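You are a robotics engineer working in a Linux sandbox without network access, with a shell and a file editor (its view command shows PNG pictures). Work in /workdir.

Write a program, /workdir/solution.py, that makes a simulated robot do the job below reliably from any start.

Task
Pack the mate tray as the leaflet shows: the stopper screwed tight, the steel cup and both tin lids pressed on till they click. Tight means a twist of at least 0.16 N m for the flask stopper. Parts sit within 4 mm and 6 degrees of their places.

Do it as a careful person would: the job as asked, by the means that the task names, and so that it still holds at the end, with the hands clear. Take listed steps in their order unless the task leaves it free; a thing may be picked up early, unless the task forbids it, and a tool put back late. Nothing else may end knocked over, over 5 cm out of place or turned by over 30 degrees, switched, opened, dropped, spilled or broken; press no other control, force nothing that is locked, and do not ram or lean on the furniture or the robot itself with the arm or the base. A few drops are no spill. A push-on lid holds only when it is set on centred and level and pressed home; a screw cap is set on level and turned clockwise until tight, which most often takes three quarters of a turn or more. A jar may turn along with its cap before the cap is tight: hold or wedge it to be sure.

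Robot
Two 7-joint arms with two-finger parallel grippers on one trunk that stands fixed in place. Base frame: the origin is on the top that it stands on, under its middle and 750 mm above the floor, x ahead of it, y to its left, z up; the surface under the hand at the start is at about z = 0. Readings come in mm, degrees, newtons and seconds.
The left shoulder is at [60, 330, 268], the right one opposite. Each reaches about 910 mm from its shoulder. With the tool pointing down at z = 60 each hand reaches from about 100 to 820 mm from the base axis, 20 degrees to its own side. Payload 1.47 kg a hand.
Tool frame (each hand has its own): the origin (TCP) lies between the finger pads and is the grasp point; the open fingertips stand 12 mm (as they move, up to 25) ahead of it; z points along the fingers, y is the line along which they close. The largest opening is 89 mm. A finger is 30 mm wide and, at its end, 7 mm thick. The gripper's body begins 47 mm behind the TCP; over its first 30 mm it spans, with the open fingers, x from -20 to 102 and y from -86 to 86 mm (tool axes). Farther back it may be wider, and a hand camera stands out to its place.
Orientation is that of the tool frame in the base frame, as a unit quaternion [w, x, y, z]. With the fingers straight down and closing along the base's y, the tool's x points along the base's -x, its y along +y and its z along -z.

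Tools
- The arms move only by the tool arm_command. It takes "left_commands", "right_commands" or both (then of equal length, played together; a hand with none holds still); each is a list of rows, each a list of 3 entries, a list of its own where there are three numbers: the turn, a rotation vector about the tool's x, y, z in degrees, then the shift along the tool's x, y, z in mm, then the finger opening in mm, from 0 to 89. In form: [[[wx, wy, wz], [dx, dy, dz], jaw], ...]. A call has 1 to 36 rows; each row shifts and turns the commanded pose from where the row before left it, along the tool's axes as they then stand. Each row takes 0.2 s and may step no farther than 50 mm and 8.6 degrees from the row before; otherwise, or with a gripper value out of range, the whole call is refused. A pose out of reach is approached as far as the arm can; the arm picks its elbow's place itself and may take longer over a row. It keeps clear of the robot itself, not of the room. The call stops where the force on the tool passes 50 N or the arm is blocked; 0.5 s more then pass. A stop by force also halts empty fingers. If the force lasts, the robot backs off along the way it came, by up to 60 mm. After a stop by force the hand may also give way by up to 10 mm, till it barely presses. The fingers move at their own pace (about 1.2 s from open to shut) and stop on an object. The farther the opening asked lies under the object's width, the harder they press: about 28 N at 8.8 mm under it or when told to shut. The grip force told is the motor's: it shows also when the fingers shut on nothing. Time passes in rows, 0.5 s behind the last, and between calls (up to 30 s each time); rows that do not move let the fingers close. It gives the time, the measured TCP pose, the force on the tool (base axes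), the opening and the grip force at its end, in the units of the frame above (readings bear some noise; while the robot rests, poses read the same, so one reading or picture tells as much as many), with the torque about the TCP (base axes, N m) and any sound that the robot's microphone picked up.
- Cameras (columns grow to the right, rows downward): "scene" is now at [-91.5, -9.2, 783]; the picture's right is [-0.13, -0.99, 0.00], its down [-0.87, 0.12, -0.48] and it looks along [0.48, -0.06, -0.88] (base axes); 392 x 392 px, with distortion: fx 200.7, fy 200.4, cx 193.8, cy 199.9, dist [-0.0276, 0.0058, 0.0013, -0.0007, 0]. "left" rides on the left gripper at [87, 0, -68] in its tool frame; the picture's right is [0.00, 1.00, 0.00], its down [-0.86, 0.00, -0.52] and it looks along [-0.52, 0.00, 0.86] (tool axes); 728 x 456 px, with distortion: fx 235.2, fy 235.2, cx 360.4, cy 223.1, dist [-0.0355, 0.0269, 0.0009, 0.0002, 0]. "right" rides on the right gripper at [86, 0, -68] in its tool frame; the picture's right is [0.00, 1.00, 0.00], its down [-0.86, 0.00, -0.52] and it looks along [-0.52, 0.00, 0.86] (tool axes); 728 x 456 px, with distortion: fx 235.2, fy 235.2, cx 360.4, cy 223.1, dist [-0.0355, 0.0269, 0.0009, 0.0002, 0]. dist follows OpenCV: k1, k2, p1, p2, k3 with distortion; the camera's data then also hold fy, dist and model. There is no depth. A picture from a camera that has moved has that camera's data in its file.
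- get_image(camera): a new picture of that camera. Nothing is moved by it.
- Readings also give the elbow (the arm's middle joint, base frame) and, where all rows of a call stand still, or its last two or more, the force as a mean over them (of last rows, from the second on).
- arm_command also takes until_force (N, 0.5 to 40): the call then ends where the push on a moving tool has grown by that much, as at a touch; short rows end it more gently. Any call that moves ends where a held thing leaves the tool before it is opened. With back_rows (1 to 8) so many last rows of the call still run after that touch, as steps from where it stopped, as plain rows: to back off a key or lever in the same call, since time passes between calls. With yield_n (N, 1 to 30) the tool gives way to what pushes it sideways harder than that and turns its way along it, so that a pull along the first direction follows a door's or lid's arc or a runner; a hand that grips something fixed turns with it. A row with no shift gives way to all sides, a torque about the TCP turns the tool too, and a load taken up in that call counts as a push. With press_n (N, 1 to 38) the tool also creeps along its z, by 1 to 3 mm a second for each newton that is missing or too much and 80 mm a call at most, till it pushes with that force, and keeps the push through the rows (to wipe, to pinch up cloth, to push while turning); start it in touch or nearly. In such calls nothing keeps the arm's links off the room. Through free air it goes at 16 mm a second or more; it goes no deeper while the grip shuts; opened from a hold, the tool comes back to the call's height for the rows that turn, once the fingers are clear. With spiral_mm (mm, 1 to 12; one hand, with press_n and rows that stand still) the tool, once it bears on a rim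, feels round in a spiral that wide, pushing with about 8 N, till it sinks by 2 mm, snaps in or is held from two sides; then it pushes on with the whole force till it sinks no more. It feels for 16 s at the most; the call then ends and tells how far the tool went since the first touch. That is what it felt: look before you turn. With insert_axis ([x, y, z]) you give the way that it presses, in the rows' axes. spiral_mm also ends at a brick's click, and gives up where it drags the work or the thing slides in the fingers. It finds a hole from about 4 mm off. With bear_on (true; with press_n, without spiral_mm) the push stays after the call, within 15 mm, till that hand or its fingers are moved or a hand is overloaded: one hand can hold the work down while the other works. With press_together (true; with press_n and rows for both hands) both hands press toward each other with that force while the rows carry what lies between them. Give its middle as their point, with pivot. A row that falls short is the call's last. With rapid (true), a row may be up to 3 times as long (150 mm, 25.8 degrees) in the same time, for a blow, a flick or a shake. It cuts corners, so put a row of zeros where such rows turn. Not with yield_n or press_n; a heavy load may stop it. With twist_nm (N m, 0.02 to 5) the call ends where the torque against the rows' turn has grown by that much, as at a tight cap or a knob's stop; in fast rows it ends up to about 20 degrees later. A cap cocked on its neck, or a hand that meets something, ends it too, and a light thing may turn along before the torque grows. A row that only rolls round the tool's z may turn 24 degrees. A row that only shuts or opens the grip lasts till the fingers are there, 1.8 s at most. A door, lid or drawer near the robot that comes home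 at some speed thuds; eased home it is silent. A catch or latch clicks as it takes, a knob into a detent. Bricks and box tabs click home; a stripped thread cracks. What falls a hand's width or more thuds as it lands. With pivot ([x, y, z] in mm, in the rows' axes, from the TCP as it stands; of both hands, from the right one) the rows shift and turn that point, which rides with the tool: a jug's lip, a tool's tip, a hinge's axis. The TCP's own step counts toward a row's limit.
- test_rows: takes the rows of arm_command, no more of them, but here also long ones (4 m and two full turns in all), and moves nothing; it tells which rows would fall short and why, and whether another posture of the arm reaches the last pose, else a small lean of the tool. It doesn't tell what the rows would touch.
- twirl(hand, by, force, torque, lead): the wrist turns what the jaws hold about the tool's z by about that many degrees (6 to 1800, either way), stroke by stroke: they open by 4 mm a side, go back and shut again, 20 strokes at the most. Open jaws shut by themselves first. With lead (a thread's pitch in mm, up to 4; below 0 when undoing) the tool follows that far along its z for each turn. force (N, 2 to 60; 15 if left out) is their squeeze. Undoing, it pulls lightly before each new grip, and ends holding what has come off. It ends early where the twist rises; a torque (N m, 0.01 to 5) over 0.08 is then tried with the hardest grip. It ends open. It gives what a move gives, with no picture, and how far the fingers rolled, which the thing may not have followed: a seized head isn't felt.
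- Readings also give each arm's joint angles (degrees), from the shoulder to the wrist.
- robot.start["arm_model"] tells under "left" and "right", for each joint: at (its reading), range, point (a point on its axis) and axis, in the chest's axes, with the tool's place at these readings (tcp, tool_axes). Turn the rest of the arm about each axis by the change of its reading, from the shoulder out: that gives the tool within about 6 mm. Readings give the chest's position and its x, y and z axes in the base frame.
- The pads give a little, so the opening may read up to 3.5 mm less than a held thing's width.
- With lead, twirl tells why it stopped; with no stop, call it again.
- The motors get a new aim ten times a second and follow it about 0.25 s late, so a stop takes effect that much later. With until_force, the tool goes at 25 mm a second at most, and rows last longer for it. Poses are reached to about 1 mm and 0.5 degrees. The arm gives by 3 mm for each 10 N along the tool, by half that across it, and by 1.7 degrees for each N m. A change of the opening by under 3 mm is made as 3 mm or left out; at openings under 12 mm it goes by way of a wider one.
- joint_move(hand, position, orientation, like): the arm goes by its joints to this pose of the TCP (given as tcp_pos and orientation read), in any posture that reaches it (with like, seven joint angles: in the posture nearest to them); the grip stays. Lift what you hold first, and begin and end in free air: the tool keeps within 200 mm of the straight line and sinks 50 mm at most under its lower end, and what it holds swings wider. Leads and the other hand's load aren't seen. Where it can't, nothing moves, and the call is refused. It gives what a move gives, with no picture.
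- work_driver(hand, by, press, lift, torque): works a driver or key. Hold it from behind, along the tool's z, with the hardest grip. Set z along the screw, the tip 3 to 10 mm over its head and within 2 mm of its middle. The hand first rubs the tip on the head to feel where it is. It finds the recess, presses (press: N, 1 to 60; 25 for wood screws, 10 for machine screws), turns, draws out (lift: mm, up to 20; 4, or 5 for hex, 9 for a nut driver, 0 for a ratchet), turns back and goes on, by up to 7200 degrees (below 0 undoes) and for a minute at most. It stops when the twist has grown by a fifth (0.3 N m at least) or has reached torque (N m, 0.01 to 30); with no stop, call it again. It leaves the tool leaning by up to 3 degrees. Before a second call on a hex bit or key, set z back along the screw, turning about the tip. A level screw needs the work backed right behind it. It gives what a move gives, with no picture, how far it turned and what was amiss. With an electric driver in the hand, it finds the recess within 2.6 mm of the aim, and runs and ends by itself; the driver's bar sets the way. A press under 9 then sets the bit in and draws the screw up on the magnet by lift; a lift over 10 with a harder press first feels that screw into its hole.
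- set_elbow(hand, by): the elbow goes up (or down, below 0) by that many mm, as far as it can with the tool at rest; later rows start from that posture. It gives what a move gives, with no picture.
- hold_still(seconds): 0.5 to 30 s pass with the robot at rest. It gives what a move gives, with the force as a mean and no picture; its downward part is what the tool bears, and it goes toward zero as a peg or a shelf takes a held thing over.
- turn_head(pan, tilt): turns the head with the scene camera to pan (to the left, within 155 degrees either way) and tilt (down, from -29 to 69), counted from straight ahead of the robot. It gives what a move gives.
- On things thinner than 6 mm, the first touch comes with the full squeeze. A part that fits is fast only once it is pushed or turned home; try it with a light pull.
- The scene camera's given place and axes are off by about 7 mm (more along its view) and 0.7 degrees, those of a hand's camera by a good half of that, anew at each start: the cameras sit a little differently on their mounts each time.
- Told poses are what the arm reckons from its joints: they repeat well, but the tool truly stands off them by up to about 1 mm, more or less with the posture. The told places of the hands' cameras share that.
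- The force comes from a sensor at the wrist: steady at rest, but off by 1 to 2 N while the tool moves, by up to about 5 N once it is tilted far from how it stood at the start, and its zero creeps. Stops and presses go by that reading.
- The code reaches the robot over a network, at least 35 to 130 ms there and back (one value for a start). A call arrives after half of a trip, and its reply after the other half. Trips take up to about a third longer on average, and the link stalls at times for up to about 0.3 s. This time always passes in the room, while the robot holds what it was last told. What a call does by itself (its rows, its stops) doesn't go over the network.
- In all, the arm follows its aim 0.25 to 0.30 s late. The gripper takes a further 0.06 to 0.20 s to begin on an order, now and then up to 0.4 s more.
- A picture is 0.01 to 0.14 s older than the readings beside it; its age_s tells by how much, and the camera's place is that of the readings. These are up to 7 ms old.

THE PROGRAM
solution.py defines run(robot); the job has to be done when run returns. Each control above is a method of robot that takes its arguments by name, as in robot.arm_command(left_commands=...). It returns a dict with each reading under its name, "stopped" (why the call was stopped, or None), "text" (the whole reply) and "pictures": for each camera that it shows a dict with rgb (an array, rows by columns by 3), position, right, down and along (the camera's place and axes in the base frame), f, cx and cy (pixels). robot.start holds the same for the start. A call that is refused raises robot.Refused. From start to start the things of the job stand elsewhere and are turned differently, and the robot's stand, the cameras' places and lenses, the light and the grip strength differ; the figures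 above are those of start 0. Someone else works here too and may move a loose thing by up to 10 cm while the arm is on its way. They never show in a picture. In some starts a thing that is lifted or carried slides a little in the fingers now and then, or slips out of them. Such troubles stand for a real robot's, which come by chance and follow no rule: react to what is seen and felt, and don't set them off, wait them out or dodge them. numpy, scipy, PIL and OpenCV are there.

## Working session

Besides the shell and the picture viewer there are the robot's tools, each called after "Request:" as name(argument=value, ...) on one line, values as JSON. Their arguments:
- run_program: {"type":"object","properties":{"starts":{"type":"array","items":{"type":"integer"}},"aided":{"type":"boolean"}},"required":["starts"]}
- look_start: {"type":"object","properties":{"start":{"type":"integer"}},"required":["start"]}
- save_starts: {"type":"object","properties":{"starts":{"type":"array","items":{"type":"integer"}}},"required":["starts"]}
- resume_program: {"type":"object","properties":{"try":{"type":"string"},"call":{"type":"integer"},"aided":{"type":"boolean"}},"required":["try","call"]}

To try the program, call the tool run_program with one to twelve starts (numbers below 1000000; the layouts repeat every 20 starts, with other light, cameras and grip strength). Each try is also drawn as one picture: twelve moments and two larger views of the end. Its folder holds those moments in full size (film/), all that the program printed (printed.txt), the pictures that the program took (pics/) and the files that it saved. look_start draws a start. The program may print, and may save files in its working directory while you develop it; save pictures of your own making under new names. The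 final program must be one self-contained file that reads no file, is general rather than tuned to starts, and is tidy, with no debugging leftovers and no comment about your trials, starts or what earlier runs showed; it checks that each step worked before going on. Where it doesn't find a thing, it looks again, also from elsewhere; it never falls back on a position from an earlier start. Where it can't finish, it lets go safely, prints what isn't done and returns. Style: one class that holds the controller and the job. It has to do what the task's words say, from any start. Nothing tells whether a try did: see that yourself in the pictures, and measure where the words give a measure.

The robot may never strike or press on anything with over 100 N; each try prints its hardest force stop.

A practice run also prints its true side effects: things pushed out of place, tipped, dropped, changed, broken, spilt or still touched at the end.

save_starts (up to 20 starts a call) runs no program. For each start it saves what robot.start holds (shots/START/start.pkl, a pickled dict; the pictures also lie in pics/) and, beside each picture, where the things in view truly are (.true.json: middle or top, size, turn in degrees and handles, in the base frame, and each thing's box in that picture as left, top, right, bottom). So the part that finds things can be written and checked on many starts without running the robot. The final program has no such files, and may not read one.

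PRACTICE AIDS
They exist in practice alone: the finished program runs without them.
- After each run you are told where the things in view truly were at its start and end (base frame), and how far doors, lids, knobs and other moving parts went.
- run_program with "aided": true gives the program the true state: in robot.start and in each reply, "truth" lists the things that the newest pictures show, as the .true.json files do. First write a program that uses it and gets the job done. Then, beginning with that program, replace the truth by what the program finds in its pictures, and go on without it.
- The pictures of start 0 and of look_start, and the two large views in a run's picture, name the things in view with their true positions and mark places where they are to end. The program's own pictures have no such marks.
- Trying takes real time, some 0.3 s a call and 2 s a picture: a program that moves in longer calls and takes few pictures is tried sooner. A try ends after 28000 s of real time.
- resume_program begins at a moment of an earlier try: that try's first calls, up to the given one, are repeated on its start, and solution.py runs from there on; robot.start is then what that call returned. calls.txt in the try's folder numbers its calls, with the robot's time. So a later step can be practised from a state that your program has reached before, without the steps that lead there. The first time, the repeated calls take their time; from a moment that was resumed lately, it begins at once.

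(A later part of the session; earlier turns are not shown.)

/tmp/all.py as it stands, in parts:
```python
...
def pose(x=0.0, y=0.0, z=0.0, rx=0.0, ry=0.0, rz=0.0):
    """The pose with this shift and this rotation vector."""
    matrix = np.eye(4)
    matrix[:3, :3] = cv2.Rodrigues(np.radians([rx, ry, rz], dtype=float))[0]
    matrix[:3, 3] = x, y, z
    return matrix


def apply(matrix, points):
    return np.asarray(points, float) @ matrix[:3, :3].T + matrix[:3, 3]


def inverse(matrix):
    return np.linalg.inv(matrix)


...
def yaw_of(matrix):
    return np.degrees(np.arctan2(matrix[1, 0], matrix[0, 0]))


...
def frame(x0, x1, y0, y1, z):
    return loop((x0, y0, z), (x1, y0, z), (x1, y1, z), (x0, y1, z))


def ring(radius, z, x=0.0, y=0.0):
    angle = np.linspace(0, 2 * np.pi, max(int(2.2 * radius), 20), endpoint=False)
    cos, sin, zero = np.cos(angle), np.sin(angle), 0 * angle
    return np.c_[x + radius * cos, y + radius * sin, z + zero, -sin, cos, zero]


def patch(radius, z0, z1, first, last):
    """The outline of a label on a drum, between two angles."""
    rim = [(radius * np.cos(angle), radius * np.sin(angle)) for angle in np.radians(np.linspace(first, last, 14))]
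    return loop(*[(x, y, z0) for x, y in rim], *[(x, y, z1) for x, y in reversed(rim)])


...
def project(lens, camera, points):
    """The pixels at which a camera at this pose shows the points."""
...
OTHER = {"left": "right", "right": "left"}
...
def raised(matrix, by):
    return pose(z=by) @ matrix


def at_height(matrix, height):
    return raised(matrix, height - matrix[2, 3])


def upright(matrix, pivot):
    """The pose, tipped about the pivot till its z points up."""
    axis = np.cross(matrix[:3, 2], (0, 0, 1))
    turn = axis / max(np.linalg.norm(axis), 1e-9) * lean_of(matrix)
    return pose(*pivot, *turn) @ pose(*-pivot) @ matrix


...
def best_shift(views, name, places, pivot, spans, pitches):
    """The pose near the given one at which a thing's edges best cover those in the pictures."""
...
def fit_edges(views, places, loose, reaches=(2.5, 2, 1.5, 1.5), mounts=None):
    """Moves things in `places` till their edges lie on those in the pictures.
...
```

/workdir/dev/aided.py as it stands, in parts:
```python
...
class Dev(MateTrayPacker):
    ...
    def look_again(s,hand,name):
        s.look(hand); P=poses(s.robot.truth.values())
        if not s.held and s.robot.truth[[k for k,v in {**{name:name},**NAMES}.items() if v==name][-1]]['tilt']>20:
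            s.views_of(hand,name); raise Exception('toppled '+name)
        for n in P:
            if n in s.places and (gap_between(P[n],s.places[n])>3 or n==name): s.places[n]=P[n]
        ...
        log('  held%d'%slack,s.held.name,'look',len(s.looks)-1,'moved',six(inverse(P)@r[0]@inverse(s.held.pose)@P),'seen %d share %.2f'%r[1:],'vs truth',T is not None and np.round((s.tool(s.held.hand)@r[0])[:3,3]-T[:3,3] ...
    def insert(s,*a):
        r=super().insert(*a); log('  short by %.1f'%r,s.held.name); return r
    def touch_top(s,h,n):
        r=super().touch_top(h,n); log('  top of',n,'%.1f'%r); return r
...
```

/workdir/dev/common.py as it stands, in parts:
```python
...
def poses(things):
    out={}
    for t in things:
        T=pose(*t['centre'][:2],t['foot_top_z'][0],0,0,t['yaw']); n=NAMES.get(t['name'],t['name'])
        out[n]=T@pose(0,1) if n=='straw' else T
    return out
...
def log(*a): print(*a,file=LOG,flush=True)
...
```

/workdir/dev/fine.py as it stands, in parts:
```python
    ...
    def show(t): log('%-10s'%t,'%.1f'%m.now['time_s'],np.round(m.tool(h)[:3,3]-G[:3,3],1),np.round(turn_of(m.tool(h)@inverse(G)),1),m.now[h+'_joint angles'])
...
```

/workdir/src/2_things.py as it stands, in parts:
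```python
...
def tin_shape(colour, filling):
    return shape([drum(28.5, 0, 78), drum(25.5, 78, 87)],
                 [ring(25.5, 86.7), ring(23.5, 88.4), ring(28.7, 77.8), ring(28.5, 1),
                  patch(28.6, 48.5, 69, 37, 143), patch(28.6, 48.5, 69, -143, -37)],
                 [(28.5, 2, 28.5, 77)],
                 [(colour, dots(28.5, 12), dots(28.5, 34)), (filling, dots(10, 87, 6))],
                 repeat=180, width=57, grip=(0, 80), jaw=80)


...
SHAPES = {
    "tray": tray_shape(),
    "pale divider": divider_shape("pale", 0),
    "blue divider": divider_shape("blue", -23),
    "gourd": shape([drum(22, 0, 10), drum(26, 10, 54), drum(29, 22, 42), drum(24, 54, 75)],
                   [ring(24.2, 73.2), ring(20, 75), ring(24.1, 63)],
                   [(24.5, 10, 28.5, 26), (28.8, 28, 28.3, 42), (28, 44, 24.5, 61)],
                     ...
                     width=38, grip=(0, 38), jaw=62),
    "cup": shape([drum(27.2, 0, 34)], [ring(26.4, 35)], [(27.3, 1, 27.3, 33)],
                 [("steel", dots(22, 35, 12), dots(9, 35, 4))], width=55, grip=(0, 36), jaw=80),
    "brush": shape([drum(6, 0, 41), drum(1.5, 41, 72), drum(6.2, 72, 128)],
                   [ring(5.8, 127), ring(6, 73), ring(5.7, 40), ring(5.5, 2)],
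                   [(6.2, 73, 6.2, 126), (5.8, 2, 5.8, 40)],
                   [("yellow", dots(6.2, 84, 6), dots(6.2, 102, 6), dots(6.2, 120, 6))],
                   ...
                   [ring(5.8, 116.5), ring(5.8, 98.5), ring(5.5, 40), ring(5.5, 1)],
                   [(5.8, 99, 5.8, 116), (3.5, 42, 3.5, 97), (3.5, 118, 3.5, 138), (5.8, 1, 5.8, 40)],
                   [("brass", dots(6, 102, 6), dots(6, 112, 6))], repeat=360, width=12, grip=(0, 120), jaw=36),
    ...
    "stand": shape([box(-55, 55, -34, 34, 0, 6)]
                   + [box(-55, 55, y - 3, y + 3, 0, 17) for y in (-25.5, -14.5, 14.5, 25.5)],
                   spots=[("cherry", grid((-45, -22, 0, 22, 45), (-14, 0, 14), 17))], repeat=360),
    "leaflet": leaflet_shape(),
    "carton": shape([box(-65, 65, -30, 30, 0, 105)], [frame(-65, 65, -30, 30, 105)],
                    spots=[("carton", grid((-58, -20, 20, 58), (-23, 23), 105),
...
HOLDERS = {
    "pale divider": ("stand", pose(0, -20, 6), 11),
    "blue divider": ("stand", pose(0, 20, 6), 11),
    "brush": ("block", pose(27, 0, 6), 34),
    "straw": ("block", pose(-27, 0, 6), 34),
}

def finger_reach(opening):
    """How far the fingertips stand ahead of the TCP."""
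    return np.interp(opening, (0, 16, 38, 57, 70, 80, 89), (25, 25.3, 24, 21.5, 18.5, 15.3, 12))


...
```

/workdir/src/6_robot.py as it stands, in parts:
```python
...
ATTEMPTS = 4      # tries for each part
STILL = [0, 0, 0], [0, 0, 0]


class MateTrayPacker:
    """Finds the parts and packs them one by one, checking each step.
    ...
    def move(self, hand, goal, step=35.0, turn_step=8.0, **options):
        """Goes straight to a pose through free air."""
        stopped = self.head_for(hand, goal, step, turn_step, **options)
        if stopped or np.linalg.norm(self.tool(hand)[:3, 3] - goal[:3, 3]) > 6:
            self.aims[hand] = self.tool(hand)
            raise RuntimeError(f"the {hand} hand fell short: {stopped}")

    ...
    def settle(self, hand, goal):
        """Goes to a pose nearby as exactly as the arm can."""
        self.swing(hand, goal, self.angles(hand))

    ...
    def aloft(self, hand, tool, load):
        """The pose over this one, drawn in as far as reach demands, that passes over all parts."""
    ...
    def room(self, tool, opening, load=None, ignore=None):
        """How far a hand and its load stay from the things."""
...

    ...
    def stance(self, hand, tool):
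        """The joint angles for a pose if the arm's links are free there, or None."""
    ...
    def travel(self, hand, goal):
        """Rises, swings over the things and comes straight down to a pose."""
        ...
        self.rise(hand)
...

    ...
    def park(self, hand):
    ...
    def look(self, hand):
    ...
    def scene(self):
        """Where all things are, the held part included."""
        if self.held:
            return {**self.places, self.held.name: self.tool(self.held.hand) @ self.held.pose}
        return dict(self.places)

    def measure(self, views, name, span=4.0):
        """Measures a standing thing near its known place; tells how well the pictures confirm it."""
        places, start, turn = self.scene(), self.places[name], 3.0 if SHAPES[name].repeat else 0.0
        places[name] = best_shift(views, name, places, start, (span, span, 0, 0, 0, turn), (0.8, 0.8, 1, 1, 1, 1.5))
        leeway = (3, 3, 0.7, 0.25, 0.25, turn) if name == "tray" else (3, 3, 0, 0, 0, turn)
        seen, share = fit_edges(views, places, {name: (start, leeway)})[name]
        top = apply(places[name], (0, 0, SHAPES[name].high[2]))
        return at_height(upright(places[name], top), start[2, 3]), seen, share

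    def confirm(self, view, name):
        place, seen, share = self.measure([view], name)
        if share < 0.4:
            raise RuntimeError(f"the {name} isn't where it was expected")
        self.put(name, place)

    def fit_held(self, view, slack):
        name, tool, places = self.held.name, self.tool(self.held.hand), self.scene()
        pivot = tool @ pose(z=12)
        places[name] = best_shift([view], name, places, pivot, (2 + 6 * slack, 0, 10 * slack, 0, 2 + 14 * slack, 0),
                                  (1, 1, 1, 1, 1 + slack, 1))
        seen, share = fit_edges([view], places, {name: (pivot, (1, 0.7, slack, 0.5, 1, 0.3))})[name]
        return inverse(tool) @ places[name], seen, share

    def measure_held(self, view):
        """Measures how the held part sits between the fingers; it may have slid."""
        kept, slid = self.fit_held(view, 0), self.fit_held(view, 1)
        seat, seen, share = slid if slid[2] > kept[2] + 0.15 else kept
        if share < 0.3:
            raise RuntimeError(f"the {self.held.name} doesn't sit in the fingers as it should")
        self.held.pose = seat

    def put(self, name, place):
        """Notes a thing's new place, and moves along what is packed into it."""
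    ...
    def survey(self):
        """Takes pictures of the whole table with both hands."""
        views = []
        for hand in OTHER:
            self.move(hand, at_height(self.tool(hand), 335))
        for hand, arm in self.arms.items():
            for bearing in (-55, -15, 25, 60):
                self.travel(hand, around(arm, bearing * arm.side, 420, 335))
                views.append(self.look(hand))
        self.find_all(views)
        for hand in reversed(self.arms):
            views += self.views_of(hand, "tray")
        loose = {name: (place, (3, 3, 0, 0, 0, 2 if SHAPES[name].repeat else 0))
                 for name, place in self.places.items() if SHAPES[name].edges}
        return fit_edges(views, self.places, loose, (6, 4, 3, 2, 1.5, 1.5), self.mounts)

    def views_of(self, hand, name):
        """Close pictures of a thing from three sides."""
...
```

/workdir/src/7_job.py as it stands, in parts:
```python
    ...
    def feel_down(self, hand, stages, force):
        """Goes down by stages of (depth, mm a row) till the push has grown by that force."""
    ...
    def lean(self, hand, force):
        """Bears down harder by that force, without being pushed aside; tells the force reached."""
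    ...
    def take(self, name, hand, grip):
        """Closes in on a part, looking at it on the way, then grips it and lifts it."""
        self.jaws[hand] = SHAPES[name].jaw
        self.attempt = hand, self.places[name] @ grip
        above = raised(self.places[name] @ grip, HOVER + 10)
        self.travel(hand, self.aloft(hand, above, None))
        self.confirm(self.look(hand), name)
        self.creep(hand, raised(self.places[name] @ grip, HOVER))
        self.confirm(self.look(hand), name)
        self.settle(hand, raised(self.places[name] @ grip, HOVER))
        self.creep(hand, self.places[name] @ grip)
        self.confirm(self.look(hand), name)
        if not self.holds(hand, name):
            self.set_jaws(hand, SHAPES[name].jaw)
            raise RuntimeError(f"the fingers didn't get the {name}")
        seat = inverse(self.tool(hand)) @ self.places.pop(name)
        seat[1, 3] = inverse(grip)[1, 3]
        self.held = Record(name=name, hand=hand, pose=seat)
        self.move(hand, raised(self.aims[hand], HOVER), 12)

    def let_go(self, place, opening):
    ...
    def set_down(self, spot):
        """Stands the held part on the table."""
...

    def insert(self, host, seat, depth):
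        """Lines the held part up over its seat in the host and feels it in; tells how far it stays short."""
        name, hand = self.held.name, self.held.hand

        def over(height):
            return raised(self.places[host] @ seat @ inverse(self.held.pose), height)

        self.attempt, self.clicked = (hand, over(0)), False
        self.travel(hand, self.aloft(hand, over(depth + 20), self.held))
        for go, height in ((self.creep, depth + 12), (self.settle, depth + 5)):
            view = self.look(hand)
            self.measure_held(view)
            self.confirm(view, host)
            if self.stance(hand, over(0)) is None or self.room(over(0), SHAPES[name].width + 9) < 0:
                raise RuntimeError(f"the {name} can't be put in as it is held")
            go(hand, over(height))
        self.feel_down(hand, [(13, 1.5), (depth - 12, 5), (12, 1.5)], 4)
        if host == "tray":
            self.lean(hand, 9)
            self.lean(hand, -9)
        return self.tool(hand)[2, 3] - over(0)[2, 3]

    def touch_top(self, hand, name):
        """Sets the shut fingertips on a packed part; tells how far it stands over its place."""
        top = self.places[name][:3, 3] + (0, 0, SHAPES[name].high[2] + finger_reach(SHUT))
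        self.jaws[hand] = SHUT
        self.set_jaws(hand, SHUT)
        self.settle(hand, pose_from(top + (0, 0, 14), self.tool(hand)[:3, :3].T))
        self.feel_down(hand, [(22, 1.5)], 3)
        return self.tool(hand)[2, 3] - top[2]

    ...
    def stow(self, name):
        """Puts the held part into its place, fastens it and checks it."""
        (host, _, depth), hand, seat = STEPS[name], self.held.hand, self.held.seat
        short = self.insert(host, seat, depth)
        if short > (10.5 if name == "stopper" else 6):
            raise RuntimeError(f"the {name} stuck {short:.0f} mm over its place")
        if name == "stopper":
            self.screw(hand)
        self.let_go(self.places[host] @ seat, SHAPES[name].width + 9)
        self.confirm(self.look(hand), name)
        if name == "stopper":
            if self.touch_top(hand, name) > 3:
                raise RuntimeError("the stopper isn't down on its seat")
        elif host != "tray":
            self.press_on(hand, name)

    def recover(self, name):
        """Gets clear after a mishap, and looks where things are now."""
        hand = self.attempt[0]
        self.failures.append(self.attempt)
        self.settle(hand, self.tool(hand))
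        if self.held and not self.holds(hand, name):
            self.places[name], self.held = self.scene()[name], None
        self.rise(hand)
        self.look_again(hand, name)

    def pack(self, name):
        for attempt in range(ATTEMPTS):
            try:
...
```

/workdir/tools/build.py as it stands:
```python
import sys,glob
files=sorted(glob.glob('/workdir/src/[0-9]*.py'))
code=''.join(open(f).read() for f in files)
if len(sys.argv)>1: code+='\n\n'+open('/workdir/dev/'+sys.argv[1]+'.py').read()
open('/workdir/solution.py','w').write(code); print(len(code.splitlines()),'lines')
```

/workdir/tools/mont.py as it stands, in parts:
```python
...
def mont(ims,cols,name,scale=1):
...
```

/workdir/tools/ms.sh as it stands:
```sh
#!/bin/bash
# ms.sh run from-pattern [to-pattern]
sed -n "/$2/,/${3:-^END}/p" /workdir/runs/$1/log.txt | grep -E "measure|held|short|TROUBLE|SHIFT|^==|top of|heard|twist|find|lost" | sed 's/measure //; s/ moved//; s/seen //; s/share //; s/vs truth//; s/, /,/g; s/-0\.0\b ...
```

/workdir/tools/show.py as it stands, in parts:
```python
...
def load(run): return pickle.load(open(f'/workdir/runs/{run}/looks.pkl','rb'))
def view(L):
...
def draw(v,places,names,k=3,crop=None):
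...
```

View /workdir/v/a.png

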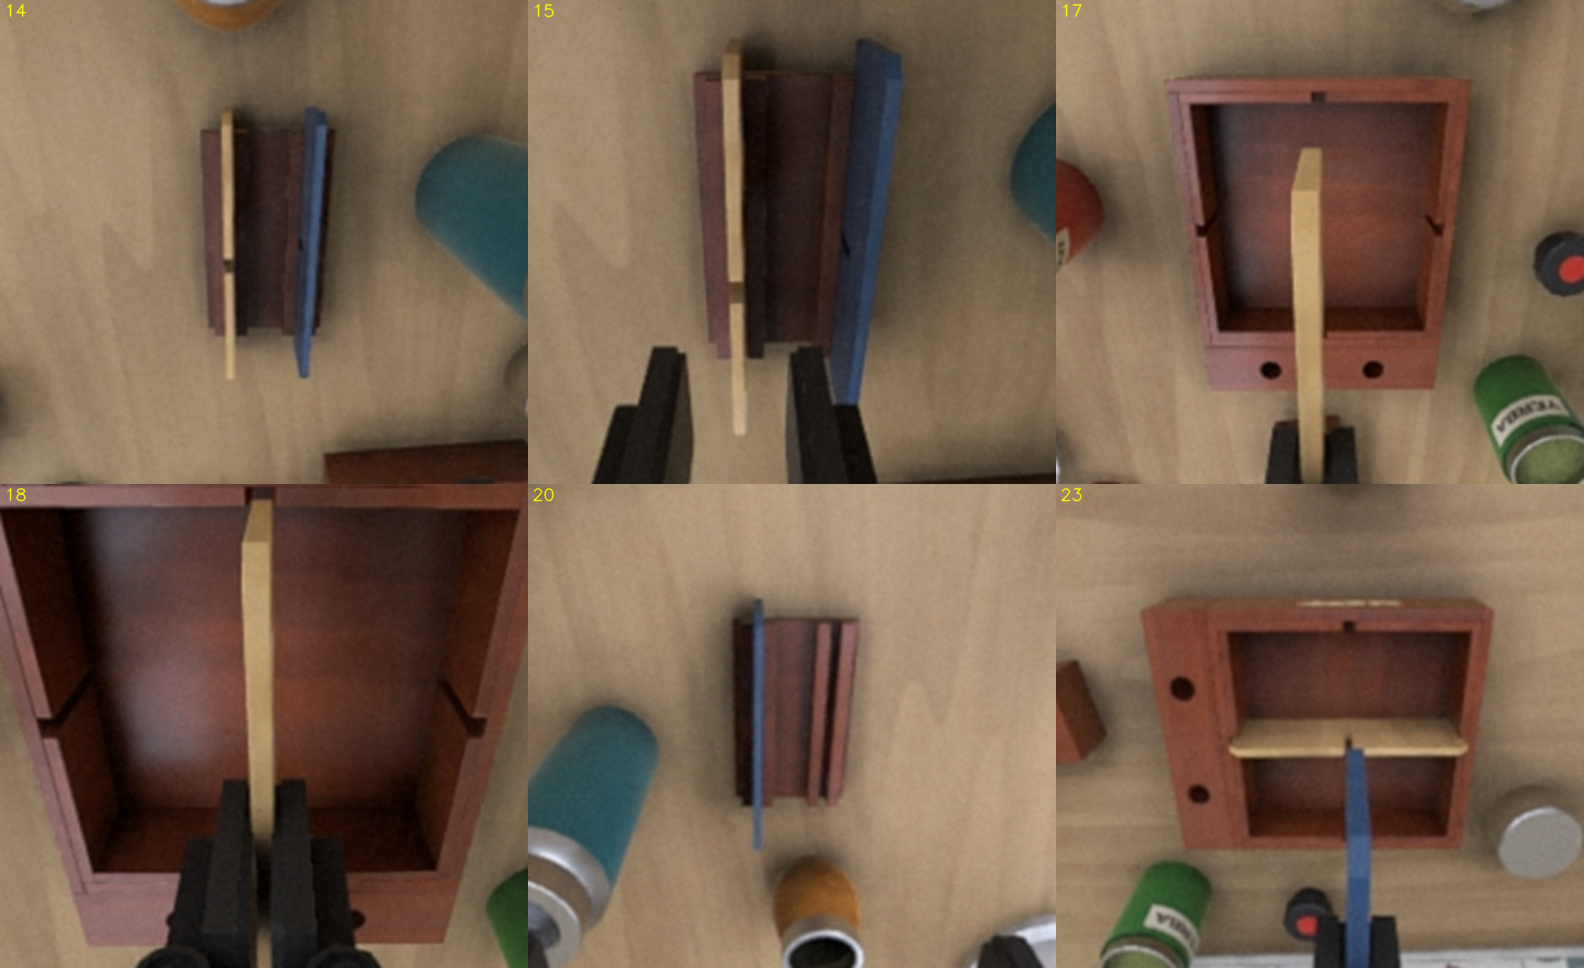

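```bash
cd /workdir && cat tools/t_edges.py && python - <<'E'
import re
p='/workdir/src/2_things.py'; s=open(p).read()
s=s.replace("""[ring(25.5, 86.7), ring(23.5, 88.4), ring(28.7, 77.8), ring(28.5, 1),
                  patch(28.6, 48.5, 69, 37, 143), patch(28.6, 48.5, 69, -143, -37)]""","""[ring(25.5, 86.7), ring(24.2, 88), ring(28.7, 77.8), ring(28.5, 1),
                  patch(28.6, 50.7, 68.2, 37, 143), patch(28.6, 50.7, 68.2, -143, -37)]""")
s=s.replace("[ring(24.2, 73.2), ring(20, 75), ring(24.1, 63)]","[ring(23.9, 74.8), ring(20, 75), ring(24.1, 63)]")
s=s.replace("""[ring(5.8, 127), ring(6, 73), ring(5.7, 40), ring(5.5, 2)],
                   [(6.2, 73, 6.2, 126), (5.8, 2, 5.8, 40)],""","""[ring(6.2, 127), ring(6.4, 73), ring(6, 40), ring(5.9, 2)],
                   [(6.6, 73, 6.6, 126), (6, 2, 6, 40)],""")
s=s.replace("(3.5, 118, 3.5, 138)","(3.5, 118, 3.5, 130)").replace("[(27.3, 1, 27.3, 33)]","[(27.5, 1, 27.5, 33)]")
s=s.replace("""for y in (-25.5, -14.5, 14.5, 25.5)],
""","""for y in (-25.5, -14.5, 14.5, 25.5)],
                   [frame(-55, 55, y - 3, y + 3, 17) for y in (-25.5, -14.5, 14.5, 25.5)]
                   + [frame(-55, 55, -34, 34, 6)],
""")
open(p,'w').write(s)
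E
python tools/t_edges.py stand 020_start30 020_start20 020_start28 2>&1 | tail -20
```

```text
exec(open('/workdir/tools/show.py').read())
import copy
# per-edge residuals after a fit started at the truth
runs=sys.argv[2:]; names=sys.argv[1].split(',')
acc={}
for run in runs:
  for i,L in enumerate(load(run)):
    if i<8: continue
    P=poses(L['truth'].values()); v=None
    for n in names:
        if n not in P or np.linalg.norm(L['tool'][:3,3]-P[n][:3,3])>300 or L['step']!=n and n!='tray' : continue
        v=v or view(L); places={**L['places'],n:P[n]}; M=SHAPES[n]
        if L['held']: places[L['held']['name']]=P[n] if L['held']['name']==n else L['tool']@L['held']['pose']
        places[n]=best_shift([v],n,places,P[n],(1.6,1.6,0,0,0,0),(.8,.8,1,1,1,1))
        fit_edges([v],places,{n:(P[n],(1,1,0,0,0,1 if M.repeat else 0))})
        E,Fl=M.edges,M.flanks
        for k in range(len(E)+len(Fl)):
            M.edges,M.flanks=([E[k]],[]) if k<len(E) else ([E[0][:0]],[Fl[k-len(E)]])
            e=edges_seen(v,n,places)
            if len(e)>3:
                off,found,g=match_edges(v,e,2.5); loc=apply(inverse(places[n]),e[:,:3]); rad=loc*(1,1,0); rad/=np.linalg.norm(rad,axis=1)[:,None]+1e-9
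                A=np.c_[(g*(rad@places[n][:3,:3].T)).sum(1),g[:,2]]
                acc.setdefault((n,k),[]).append(np.c_[off,found,A])
        M.edges,M.flanks=E,Fl
for (n,k),D in sorted(acc.items()):
    D=np.vstack(D); f=D[:,1]>0; A,y=D[f,2:],D[f,0]; x=np.zeros(2)
    for sc in (2,1,.5,.4,.4): w=1/(1+((y-A@x)/sc)**2); x=np.linalg.solve((A.T*w)@A+np.eye(2)*len(y)*.003,(A.T*w)@y)
    M=SHAPES[n]; d=('r%.1f z%.1f'%(np.hypot(*M.edges[k][0,:2]),M.edges[k][0,2])) if k<len(M.edges) else str(M.flanks[k-len(M.edges)])
    print('%-10s %-26s n%5d found %.2f conf %.2f -> dr %.2f dz %.2f conf %.2f'%(n,d,len(D),f.mean(),(f&(abs(D[:,0])<.8)).mean(),*x,(abs(y-A@x)<.8).sum()/len(D)))
```

```bash
cd /workdir && cat > /tmp/a.py <<'E'
exec(open('/workdir/tools/show.py').read())
ims=[]
for run,i in (('020_start30',20),('020_start30',21),('020_start20',20),('020_start20',21),('020_start28',20),('020_start28',21)):
    L=load(run)[i]; v=view(L); P=poses(L['truth'].values()); n='stand'
    places={**L['places'],n:P[n]}
    print(run,L['step'],np.round(inverse(P['stand'])@P['blue divider'],1)[:3,3], yaw_of(inverse(P['stand'])@P['blue divider']), fit_edges([v],places,{n:(P[n],(1,1,0,0,0,1))}), np.round((inverse(P[n])@places[n])[:3,3],1))
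    c=project(v.lens,v.camera,apply(places[n],[(0,0,20)]))[0].astype(int)
    x0=int(np.clip(c[0]-60,0,728-120)); y0=int(np.clip(c[1]-80,0,456-160))
    ims.append(lab(draw(v,places,[n],4,(x0,y0,x0+120,y0+160)),i))
mont(ims,3,'a')
E
python /tmp/a.py
```

```text
020_start30 blue divider [-0.1 20.1  6. ] -4.919271490467953e-16 {'stand': (np.float64(334.0), np.float64(0.7395209580838323))} [1.3 0.2 0. ]
020_start30 blue divider [-0.1 20.1  6. ] -4.919271490467953e-16 {'stand': (np.float64(289.0), np.float64(0.5778546712802768))} [0.1 0.1 0. ]
020_start20 blue divider [ 0.1 20.1  6. ] 4.614361792158209e-16 {'stand': (np.float64(334.0), np.float64(0.6197604790419161))} [ 0.6 -0.3  0. ]
020_start20 blue divider [ 0.1 20.1  6. ] 4.614361792158209e-16 {'stand': (np.float64(276.0), np.float64(0.5036231884057971))} [ 0.  -0.2  0. ]
020_start28 blue divider [-0.5 20.4  6. ] -6.852028210968284e-16 {'stand': (np.float64(334.0), np.float64(0.8143712574850299))} [-0.1 -0.1  0. ]
020_start28 blue divider [-0.5 20.4  6. ] -6.852028210968284e-16 {'stand': (np.float64(272.0), np.float64(0.5551470588235294))} [0.6 0.2 0. ]
```

View /workdir/v/a.png

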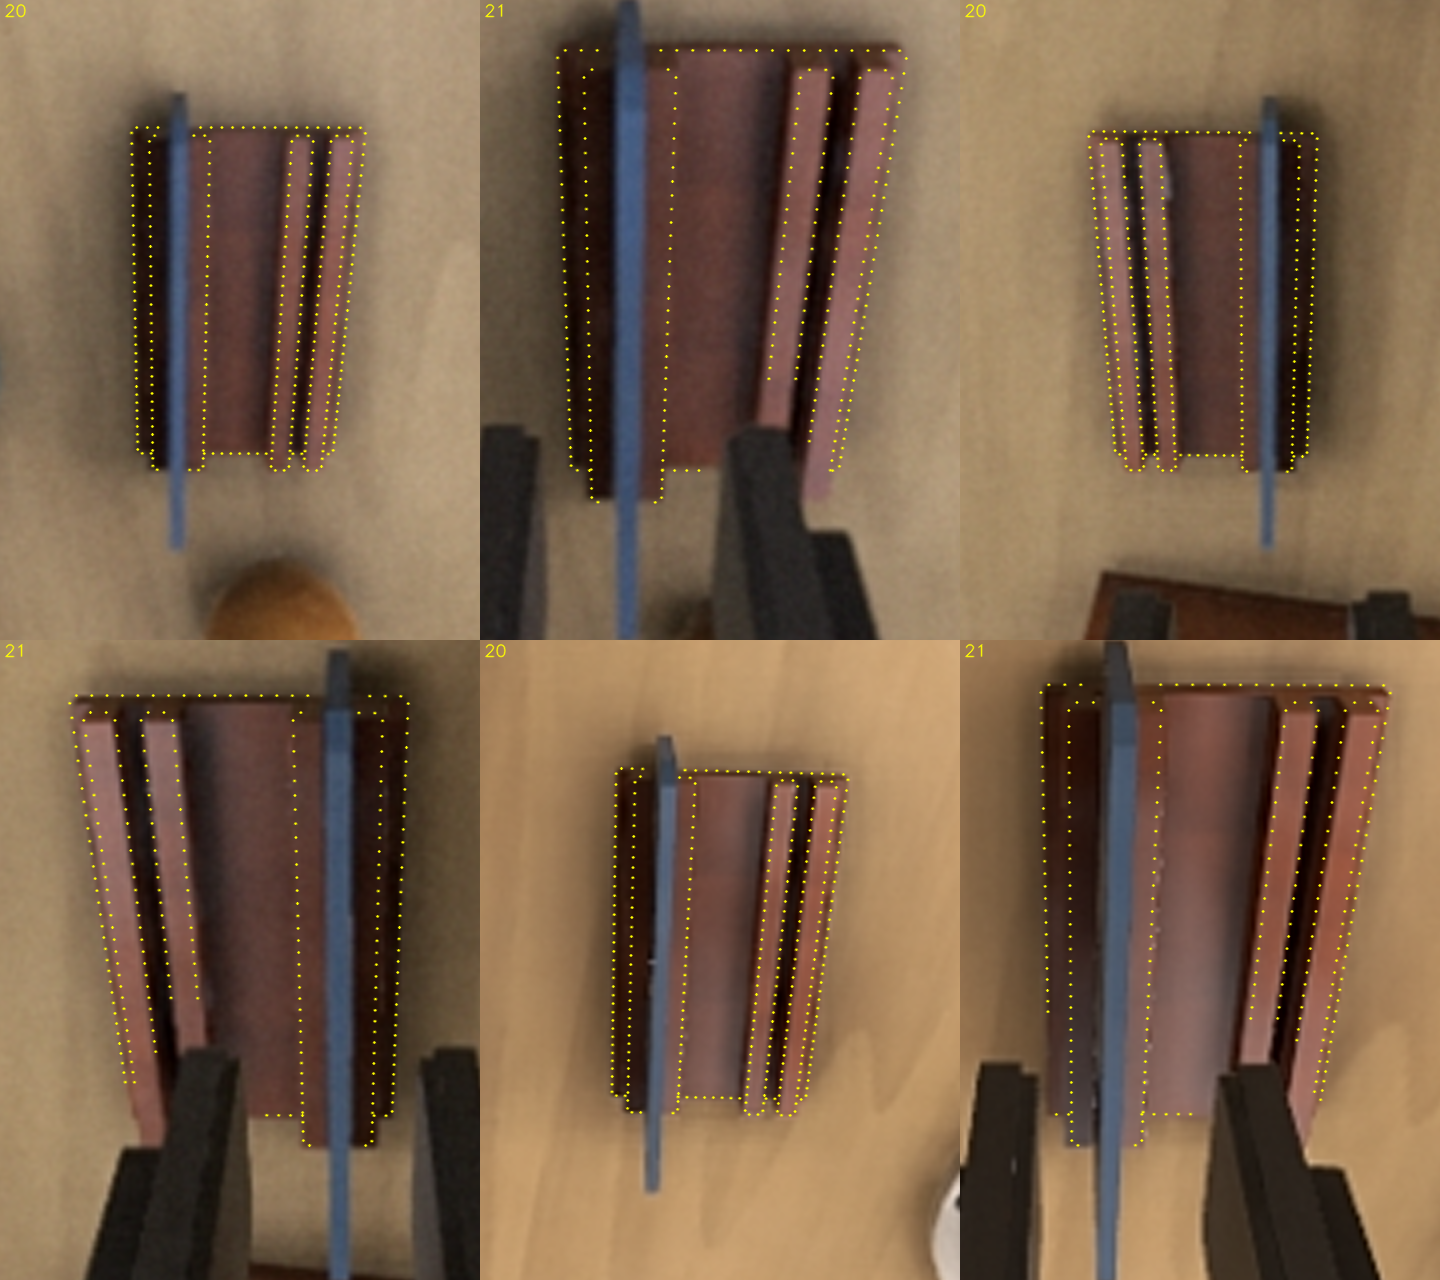

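```bash
cd /workdir && sed -i 's/+ \[frame(-55, 55, -34, 34, 6)\],/+ [frame(-55, 55, -34, 34, z) for z in (0.5, 6)],/' src/2_things.py && W=140 tools/ms.sh 020_start28 "== sugar lid" | head -24; W=140 tools/ms.sh 020_start20 "== sugar lid" | head -16; cat dev/lidmap.py; grep -v "^   #" runs/021_start28/log.txt | cut -c1-150 | tail -32
```

```text
== sugar lid 372.5
  sugar lid look 44 [0.5,0.6,0,0,0,0] 113 0.77  ([0,-0.1,0],0)
  sugar lid look 45 [-0.1,0,0,0,0,0] 112 0.90  ([0,0,0],0)
  sugar lid look 46 [0,0.4,0,0,0,0] 80 0.90  ([0.4,0.1,0],0)
  held0 sugar lid look 47 [-0.3,0.8,0,0.2,-0.3,0] 78 0.87  [0.3 0.3 0.2]
  held1 sugar lid look 47 [-0.3,0.8,-0.1,0.2,-0.3,0] 78 0.87  [0.3 0.2 0.3]
  sugar tin look 47 [0.2,0,0,0,0,-0.5] 228 0.54  ([-0.1,0.7,0],5)
  held0 sugar lid look 48 [0.3,-0.1,0,-0.4,0,0] 78 0.86  [-0.   1.   0.3]
  held1 sugar lid look 48 [5.2,0.1,4.7,0,-12.6,0] 77 0.61  [ 0.9  1.8 -3.6]
  sugar tin look 48 [0,0.2,0,0,0,-5.8] 115 0.50  ([-0.3,0.7,0],-1)
  short by 9.0 sugar lid
TROUBLE sugar lid the sugar lid stuck 9 mm over its place
  held0 sugar lid look 50 [0,0.1,0,-0.1,-0.3,0] 77 0.87  [0.  0.7 0.3]
  held1 sugar lid look 50 [0.1,0.1,-0.2,-0.1,-0.1,0] 77 0.88  [-0.1  0.6  0.5]
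  sugar tin look 50 [0.2,0.1,0,0,0,0.8] 228 0.54  ([-0.3,0.9,0],0)
  held0 sugar lid look 51 [0,-0.2,0,-0.6,0.1,0] 77 0.87  [-0.4  0.4  0.2]
  held1 sugar lid look 51 [0.3,-0.2,-0.4,-0.5,0.1,0] 77 0.87  [-0.6  0.2  0.6]
  sugar tin look 51 [0.4,-0.6,0,0,0,-0.2] 111 0.52  ([0.3,1.3,0],0)
  short by 8.8 sugar lid
TROUBLE sugar lid the sugar lid stuck 9 mm over its place
  held0 sugar lid look 53 [-0.2,0,0,0.3,0.7,0] 77 0.88  [-0.1  0.3  1. ]
  held1 sugar lid look 53 [-0.2,0,0,0.3,0.8,0] 77 0.88  [-0.2  0.2  1. ]
  sugar tin look 53 [-0.6,0.5,0,0,0,0.1] 228 0.58  ([-0.2,0.7,0],0)
  held0 sugar lid look 54 [0.2,-0.1,0,-0.5,0.1,0] 78 0.85  [-0.9  1.1  0.4]
== sugar lid 335.8
  sugar lid look 44 [0.1,0.7,0,0,0,0] 114 0.83  ([0.8,-0.4,0],0)
  sugar lid look 45 [0,0.7,0,0,0,0] 111 0.88  ([1.1,0.2,0],0)
  sugar lid look 46 [0.5,0.4,0,0,0,0] 79 0.84  ([1.8,0.3,0],0)
  held0 sugar lid look 47 [0,0,0,-0.2,0.6,0] 78 0.73  [ 1.2  0.8 -0.8]
  held1 sugar lid look 47 [0.7,0.1,-1.1,-0.1,0,0] 79 0.87  [0.9 0.8 0.3]
  sugar tin look 47 [3.3,-0.4,0,0,0,-0.3] 237 0.63  ([0.6,0.1,0],1)
  held0 sugar lid look 48 [0.2,0,0,0.1,-0.1,0] 79 0.66  [0.8 0.4 0.2]
  held1 sugar lid look 48 [1.1,0,-1.4,0.1,-0.8,0] 79 0.82  [0.2 0.3 1.6]
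  sugar tin look 48 [0.6,-0.7,0,0,0,0.3] 124 0.73  ([1.3,0.7,0],2)
  short by 9.4 sugar lid
TROUBLE sugar lid the sugar lid stuck 9 mm over its place
  held0 sugar lid look 50 [-0.1,0.1,0,-0.5,2.5,0] 80 0.84  [-0.3  0.5  2.5]
  held1 sugar lid look 50 [-0.3,0.1,0.4,-0.6,2.4,0] 80 0.84  [-0.1  0.5  2.1]
  sugar tin look 50 [-0.7,1.1,0,0,0,0] 248 0.61  ([0.2,0.1,0],2)
  held0 sugar lid look 51 [-0.2,0,0,0,-0.1,0] 80 0.79  [-0.   1.1  0.8]
exec(open('/workdir/dev/common.py').read())
def run(robot):
    robot.start.setdefault('arm_model',pickle.load(open('/workdir/shots/0/start.pkl','rb'))['arm_model'])
    d=MateTrayPacker(Spy(robot)); L=pickle.load(open('/workdir/runs/020_start28/looks.pkl','rb'))[48]; h=L['hand']; d.jaws[h]=0
    T=d.tool(h); up=raised(T,2.5)
    for dx,dy in ((0,0),(1,0),(-1,0),(0,1),(0,-1),(1,1),(-1,-1),(1,-1),(-1,1),(2,0),(-2,0),(0,2),(0,-2)):
        d.settle(h,pose(dx,dy)@up); d.call('hold_still',seconds=0.5); F0,T0=np.array(d.now[h+'_ft_force']),np.array(d.now[h+'_ft_torque'])
        d.feel_down(h,[(7,1)],3); z=d.tool(h)[2,3]-T[2,3]; p=np.round(d.tool(h)[:2,3]-T[:2,3],1)
        if z>-2:
            d.lean(h,8); d.play(h,[[*STILL,0]]*2); F,Q=np.array(d.now[h+'_ft_force'])-F0,np.array(d.now[h+'_ft_torque'])-T0
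            Q=Q*1000-np.cross((0,0,-40),F)
            log('MAP',dx,dy,p,'z %.1f -> %.1f'%(z,d.tool(h)[2,3]-T[2,3]),np.round(F,1),'contact',np.round(np.array([-Q[1],Q[0]])/F[2]))
            d.lean(h,-8)
        else: log('MAP',dx,dy,p,'z %.1f IN'%z)
        d.move(h,at_height(d.aims[h],up[2,3]),5)
        d.robot.get_image(camera=h); t=d.robot.truth; log('MAP    tin',t['small sugar tin']['centre'],'lid',t['sugar tin lid']['centre'],t['sugar tin lid']['tilt'])
  SHIFT sugar lid [377.0, 165.0, 104.0] -69.0 -> [379.0, 163.0, 110.0] -69.0 tilt 2
MAP    tin [378.0, 164.0, 52.0] lid [379.0, 163.0, 112.0] 2
  SHIFT sugar lid [377.0, 164.0, 111.0] -69.0 -> [378.0, 164.0, 104.0] -68.0 tilt 1
MAP -1 0 [-0.6  0.1] z -4.6 IN
  SHIFT sugar lid [378.0, 164.0, 104.0] -68.0 -> [377.0, 164.0, 112.0] -68.0 tilt 1
MAP    tin [378.0, 164.0, 52.0] lid [378.0, 164.0, 112.0] 1
  SHIFT sugar lid [379.0, 164.0, 108.0] -68.0 -> [376.0, 165.0, 103.0] -68.0 tilt 2
MAP 0 1 [0.6 0.7] z -1.0 -> -5.3 [ 0.7 -0.4  0.2] contact [-240.  180.]
  SHIFT sugar lid [376.0, 165.0, 103.0] -68.0 -> [378.0, 164.0, 108.0] -68.0 tilt 2
MAP    tin [378.0, 164.0, 52.0] lid [378.0, 165.0, 111.0] 2
  SHIFT sugar lid [379.0, 163.0, 110.0] -68.0 -> [376.0, 164.0, 105.0] -67.0 tilt 2
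MAP 0 -1 [ 0.1 -1.3] z 0.7 -> -3.9 [ 0.7  0.2 -0.2] contact [240. 190.]
MAP    tin [378.0, 164.0, 52.0] lid [379.0, 162.0, 111.0] 2
MAP 1 1 [1.6 0.5] z 1.4 -> -3.4 [ 0.4 -0.6 -0.1] contact [  60. -540.]
MAP    tin [378.0, 164.0, 52.0] lid [379.0, 164.0, 112.0] 2
MAP -1 -1 [-0.4 -1. ] z 1.0 -> 0.2 [ 0.4 -0.1  6.3] contact [-7. 29.]
MAP    tin [378.0, 164.0, 52.0] lid [377.0, 163.0, 112.0] 0
MAP 1 -1 [ 1.4 -1.1] z 0.4 -> 0.2 [0.1 0.6 8.3] contact [-10.  15.]
MAP    tin [378.0, 164.0, 52.0] lid [379.0, 163.0, 111.0] 1
  SHIFT sugar lid [378.0, 165.0, 112.0] -67.0 -> [378.0, 165.0, 105.0] -67.0 tilt 1
MAP -1 1 [-0.8  0.9] z -4.2 IN
  SHIFT sugar lid [378.0, 165.0, 105.0] -67.0 -> [377.0, 165.0, 112.0] -67.0 tilt 1
MAP    tin [378.0, 164.0, 52.0] lid [377.0, 165.0, 112.0] 1
MAP 2 0 [ 2.4 -0.5] z 0.2 -> -0.1 [1.3 0.6 6.4] contact [-32.   7.]
MAP    tin [378.0, 164.0, 52.0] lid [380.0, 164.0, 111.0] 1
MAP -2 0 [-1.4 -0.6] z 0.4 -> -1.3 [ 0.4 -0.7  3.9] contact [24. 17.]
MAP    tin [378.0, 164.0, 52.0] lid [377.0, 164.0, 112.0] 3
MAP 0 2 [-0.2  2.1] z 1.3 -> -1.1 [ 0.6 -0.6  3.7] contact [ 31. -18.]
MAP    tin [378.0, 164.0, 52.0] lid [379.0, 166.0, 112.0] 1
  SHIFT sugar lid [379.0, 166.0, 112.0] -67.0 -> [378.0, 161.0, 113.0] -67.0 tilt 1
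MAP 0 -2 [ 0.5 -2.3] z 0.3 -> 0.1 [ 0.7 -1.2  6. ] contact [-3. 13.]
MAP    tin [378.0, 165.0, 52.0] lid [378.0, 162.0, 112.0] 0
```

```bash
cd /workdir && python - <<'E'
p='/workdir/src/6_robot.py'; s=open(p).read()
old=s[s.index("    def measure(self, views, name, span=4.0):"):s.index("    def measure_held(self, view):")]
new='''    def measure(self, views, name, span=4.0):
        """Measures a standing thing near its known place; tells how well the pictures confirm it."""
        places, start = self.scene(), self.places[name]
        turn = 3.0 if SHAPES[name].repeat and name != "straw" else 0.0
        end_on = "divider" in name and all(abs(apply(inverse(start), view.camera[:3, 3])[1]) < 35 for view in views)
        spans = (0 if end_on else span, span, 0, 0, 0, turn)
        places[name] = best_shift(views, name, places, start, spans, (0.8, 0.8, 1, 1, 1, 1.5))
        leeway = (3, 3, 0.7, 0.25, 0.25, turn) if name == "tray" else spans
        seen, share = fit_edges(views, places, {name: (start, leeway)})[name]
        top = apply(places[name], (0, 0, SHAPES[name].high[2]))
        return at_height(upright(places[name], top), start[2, 3]), seen, share

    def confirm(self, views, name, span=4.0):
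        place, seen, share = self.measure(views, name, span)
        if share < 0.35:
            raise RuntimeError(f"the {name} isn't where it was expected")
        self.put(name, place)

    def fit_held(self, view, slack):
        name, tool, places = self.held.name, self.tool(self.held.hand), self.scene()
        pivot, lengthwise = tool @ pose(z=12), "divider" not in name
        spans = np.array((2 + 6 * slack, 0, 10 * slack, 0, 2 + 14 * slack, 0)) * lengthwise
        places[name] = best_shift([view], name, places, pivot, spans, (1, 1, 1, 1, 1 + slack, 1))
        leeway = (lengthwise, 0.7, slack * lengthwise, 0.5, lengthwise, 0.3)
        seen, share = fit_edges([view], places, {name: (pivot, leeway)})[name]
        return inverse(tool) @ places[name], seen, share

'''
s=s.replace(old,new)
s=s.replace('''        loose = {name: (place, (3, 3, 0, 0, 0, 2 if SHAPES[name].repeat else 0))''','''        loose = {name: (place, (3, 3, 0, 0, 0, 2 if SHAPES[name].repeat and name != "straw" else 0))''')
s=s.replace('''STILL = [0, 0, 0], [0, 0, 0]
''','''STILL = [0, 0, 0], [0, 0, 0]
OFFSETS = [pose()] + [pose(rz=turn) @ pose(reach) @ pose(rz=-turn)
                      for reach, first in ((1.2, 0), (2.3, 30)) for turn in range(first, 360, 60)]
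''')
open(p,'w').write(s)

p='/workdir/src/7_job.py'; s=open(p).read()
s=s.replace('''        self.attempt = hand, self.places[name] @ grip
        above =''','''        self.attempt = hand, self.places[name] @ grip
        if "divider" in name:
            self.confirm(self.views_of(hand, name), name, 8.0)
        above =''')
s=s.replace("self.confirm(self.look(hand), name)","self.confirm([self.look(hand)], name)")
s=s.replace('''        seat = inverse(self.tool(hand)) @ self.places.pop(name)
        seat[1, 3] = inverse(grip)[1, 3]
        self.held = Record(name=name, hand=hand, pose=seat)
''','''        source = self.places.pop(name)
        seat = inverse(self.tool(hand)) @ source
        seat[1, 3] = inverse(grip)[1, 3]
        self.held = Record(name=name, hand=hand, pose=seat, source=source)
''')
old=s[s.index("    def insert(self, host, seat, depth):"):s.index("    def touch_top(self, hand, name):")]
new='''    def sink(self, home, depth):
        """Feels the held part down toward the tool's home pose; tells whether it got there."""
        name, hand = self.held.name, self.held.hand
        for leaning in (False, True):
            if leaning:
                self.lean(hand, 8)
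                self.lean(hand, -8)
            height = self.tool(hand)[2, 3] - home[2, 3]
            slow = np.clip(height - depth + 8, 0, height - 4)
            self.feel_down(hand, [(slow, 1.2), (height - 4 - slow, 4), (16, 1.5)], 3)
            if self.tool(hand)[2, 3] - home[2, 3] < SEATED.get(name, 12):
                return True
            if "divider" in name:
                break
        return False

    def insert(self, host, seat, depth):
        """Lines the held part up over its seat in the host, and feels it in."""
        name, hand = self.held.name, self.held.hand

        def over(height):
            return raised(self.places[host] @ seat @ inverse(self.held.pose), height)

        self.attempt, self.clicked = (hand, over(0)), False
        self.travel(hand, self.aloft(hand, over(depth + 20), self.held))
        for go, height in ((self.creep, depth + 12), (self.settle, depth + 5)):
            view = self.look(hand)
            self.measure_held(view)
            self.confirm([view], host)
            if self.stance(hand, over(0)) is None or self.room(over(0), SHAPES[name].width + 9) < 0:
                raise RuntimeError(f"the {name} can't be put in as it is held")
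            go(hand, over(height))
        offsets = [pose(*y * over(0)[:3, 1]) for y in (0, 0.9, -0.9)] if "divider" in name else OFFSETS
        for index, offset in enumerate(offsets):
            if index:
                self.settle(hand, offset @ over(depth + 5))
            if self.sink(over(0), depth):
                break
            self.move(hand, at_height(self.aims[hand], over(depth + 5)[2, 3]), 10)
        else:
            raise RuntimeError(f"the {name} doesn't go into the {host}")
        if depth > 32 or host == "stand":
            self.lean(hand, 9)
            self.lean(hand, -9)

    def put_back(self):
        """Puts the held part back where it came from."""
        name, source = self.held.name, self.held.source
        if name in HOLDERS:
            host, _, depth = HOLDERS[name]
            seat = inverse(self.places[host]) @ source
            self.insert(host, seat, depth)
            self.let_go(self.places[host] @ seat, SHAPES[name].jaw)
        else:
            self.set_down(source)

'''
s=s.replace(old,new)
s=s.replace('''        short = self.insert(host, seat, depth)
        if short > (10.5 if name == "stopper" else 6):
            raise RuntimeError(f"the {name} stuck {short:.0f} mm over its place")
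''','''        self.insert(host, seat, depth)
''')
s=s.replace('''        self.look_again(hand, name)
''','''        self.look_again(hand, name)
        if self.held and self.held.tried:
            self.put_back()
''')
s=s.replace("source=source)","source=source, tried=False)")
s=s.replace('''        offsets = [pose(*y''','''        self.held.tried = True
        offsets = [pose(*y''')
s=s.replace('''        for hand in OTHER:
            self.park(hand)
''','''        if self.held:
            self.put_back()
        for hand in OTHER:
            self.park(hand)
''')
open(p,'w').write(s)
p='/workdir/src/2_things.py'; s=open(p).read()
s=s.replace('''

def finger_reach''','''
# How far over its place a part may come to rest before it is fastened.
SEATED = {"sugar lid": 5, "yerba lid": 5, "stopper": 10.5, "cup": 8}


def finger_reach''')
open(p,'w').write(s)
p='/workdir/dev/aided.py'; s=open(p).read()
s=s.replace('''    def insert(s,*a):
        r=super().insert(*a); log('  short by %.1f'%r,s.held.name); return r
''','''    def sink(s,home,depth):
        r=super().sink(home,depth); log('  short by %.1f'%(s.tool(s.held.hand)[2,3]-home[2,3]),s.held.name,r,s.now[s.held.hand+'_ft_torque']); return r
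''')
open(p,'w').write(s)
E
python tools/build.py aided; cat runs/020_start29/log.txt | grep -B3 -A3 -E "REFUSED|can't be put" | cut -c1-220 | head -40
```

```text
1278 lines
{'tray': ([-1.0, -0.8], 0.89), 'pale divider': ([-0.3, -0.3], 0.62), 'blue divider': ([-0.3, -0.5], 0.8), 'gourd': ([-0.5, 0.1], 0.64), 'yerba tin': ([-0.1, -0.5], 0.55), 'sugar tin': ([-0.1, -1.2], 0.57), 'flask': ([-0.
== pale divider 86.6
KEEP pale divider call 53
   #54 joint_move REFUSED it found no way there; nothing moved
TROUBLE pale divider joint_move was refused: it found no way there; nothing moved
   #55 92.9 joint l   [270.4, -275.6, 225.1] F [0.2, 0.2, -0.1] Tz 0.0 o 88.7   [70, 36, 1, 67, -1, 77, 120]
   #58 97.0 joint l   [71.5, -28.4, 320.5] F [-0.3, 0.1, -0.3] Tz -0.01 o 88.7   [90, -24, -1, 125, -1, 79, 145]
--
  held0 blue divider look 30 moved [2.3, 0.3, 0.0, 0.2, 0.4, -0.1] seen 114 share 0.31 vs truth [ 0.4 -3.  -0.4]
  held1 blue divider look 30 moved [-5.0, 0.8, 9.9, 1.5, -16.0, 0.0] seen 100 share 0.66 vs truth [  0.6  16.7 -15. ]
  measure tray look 30 moved [-0.1, 1.5, -0.0, -0.0, -0.0, -0.3] seen 395 share 0.94 vs truth ([-0.6, 0.4, 0.0], 0)
TROUBLE blue divider the blue divider can't be put in as it is held
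   #136 219.6 joint l   [253.2, -250.0, 254.4] F [0.4, -0.2, -0.3] Tz -0.01 o 4.1   [71, 28, 1, 75, 0, 77, -18]
   #137 220.4 arm_c l 1  [253.2, -250.0, 254.3] F [0.4, -0.1, -0.5] Tz -0.01 o 4.1   
   #138 221.3 arm_c l 1  [252.7, -249.7, 284.5] F [0.4, 0.0, -1.0] Tz -0.02 o 4.1   
--
  held0 blue divider look 32 moved [0.0, 0.4, -0.0, 0.2, -1.9, -0.1] seen 97 share 0.63 vs truth [ 0.1  7.7 -1.7]
  held1 blue divider look 32 moved [6.8, 0.1, 8.0, 0.1, 2.4, 0.1] seen 108 share 0.65 vs truth [ 0.3 -4.9 -6. ]
  measure tray look 32 moved [-0.0, -0.5, -0.0, -0.0, 0.0, 0.0] seen 381 share 0.94 vs truth ([-0.6, -0.2, 0.0], 0)
TROUBLE blue divider the blue divider can't be put in as it is held
   #144 226.6 joint l   [254.2, -246.2, 264.4] F [0.0, -0.3, -0.1] Tz -0.02 o 4.1   [66, 15, 3, 97, 7, 54, -24]
   #145 227.4 arm_c l 1  [254.3, -246.2, 264.4] F [0.1, -0.2, 0.0] Tz -0.01 o 4.1   
   #148 229.8 joint l   [254.5, -246.7, 263.9] F [0.1, -0.2, -0.3] Tz -0.02 o 4.1   [66, 14, 4, 99, 8, 52, -25]
  held0 blue divider look 34 moved [-1.0, -0.5, 0.0, 0.0, 0.0, 0.0] seen 98 share 0.62 vs truth [-0.3  7.2  0.1]
  held1 blue divider look 34 moved [6.9, -0.1, -11.2, 0.1, 4.6, 0.2] seen 103 share 0.72 vs truth [-0.3 -1.  14.9]
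  measure tray look 34 moved [0.4, 0.1, 0.0, 0.0, -0.0, 0.0] seen 367 share 0.99 vs truth ([-0.3, -0.1, 0.0], 0)
TROUBLE blue divider the blue divider can't be put in as it is held
   #151 232.3 joint l   [254.6, -246.7, 263.9] F [0.1, 0.1, -0.2] Tz -0.01 o 4.1   [66, 14, 4, 99, 8, 52, -25]
   #152 233.1 arm_c l 1  [254.6, -246.7, 263.9] F [0.0, -0.1, -0.3] Tz -0.01 o 4.1   
   #155 235.5 joint l   [254.6, -248.2, 263.8] F [0.3, 0.0, -0.2] Tz -0.02 o 4.1   [66, 14, 4, 98, 8, 52, -25]
  held0 blue divider look 36 moved [0.9, -0.2, 0.0, -0.0, 2.4, 0.1] seen 99 share 0.66 vs truth [-0.1  4.8  1.4]
  held1 blue divider look 36 moved [7.5, -0.4, 4.0, -0.1, 4.2, 0.2] seen 107 share 0.64 vs truth [ 0.  -4.3  0.4]
  measure tray look 36 moved [0.0, 0.0, -0.0, 0.0, 0.0, -0.0] seen 368 share 0.96 vs truth ([-0.2, -0.1, 0.0], 0)
TROUBLE blue divider the blue divider can't be put in as it is held
   #158 240.5 joint l   [174.4, -10.6, 320.7] F [0.1, 0.0, -0.1] Tz -0.02 o 4.1   [66, -35, 1, 137, 9, 64, -26]
   #159 244.0 joint l   [416.2, 508.2, 333.4] F [0.0, 0.2, -0.4] Tz -0.02 o 4.1   [-29, -22, 0, 124, 4, 71, -13]
   #160 246.6 joint l   [-193.6, 689.6, 335.6] F [0.2, 0.0, -0.5] Tz -0.01 o 4.1   [-121, -8, -4, 108, 0, 80, 0]
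```

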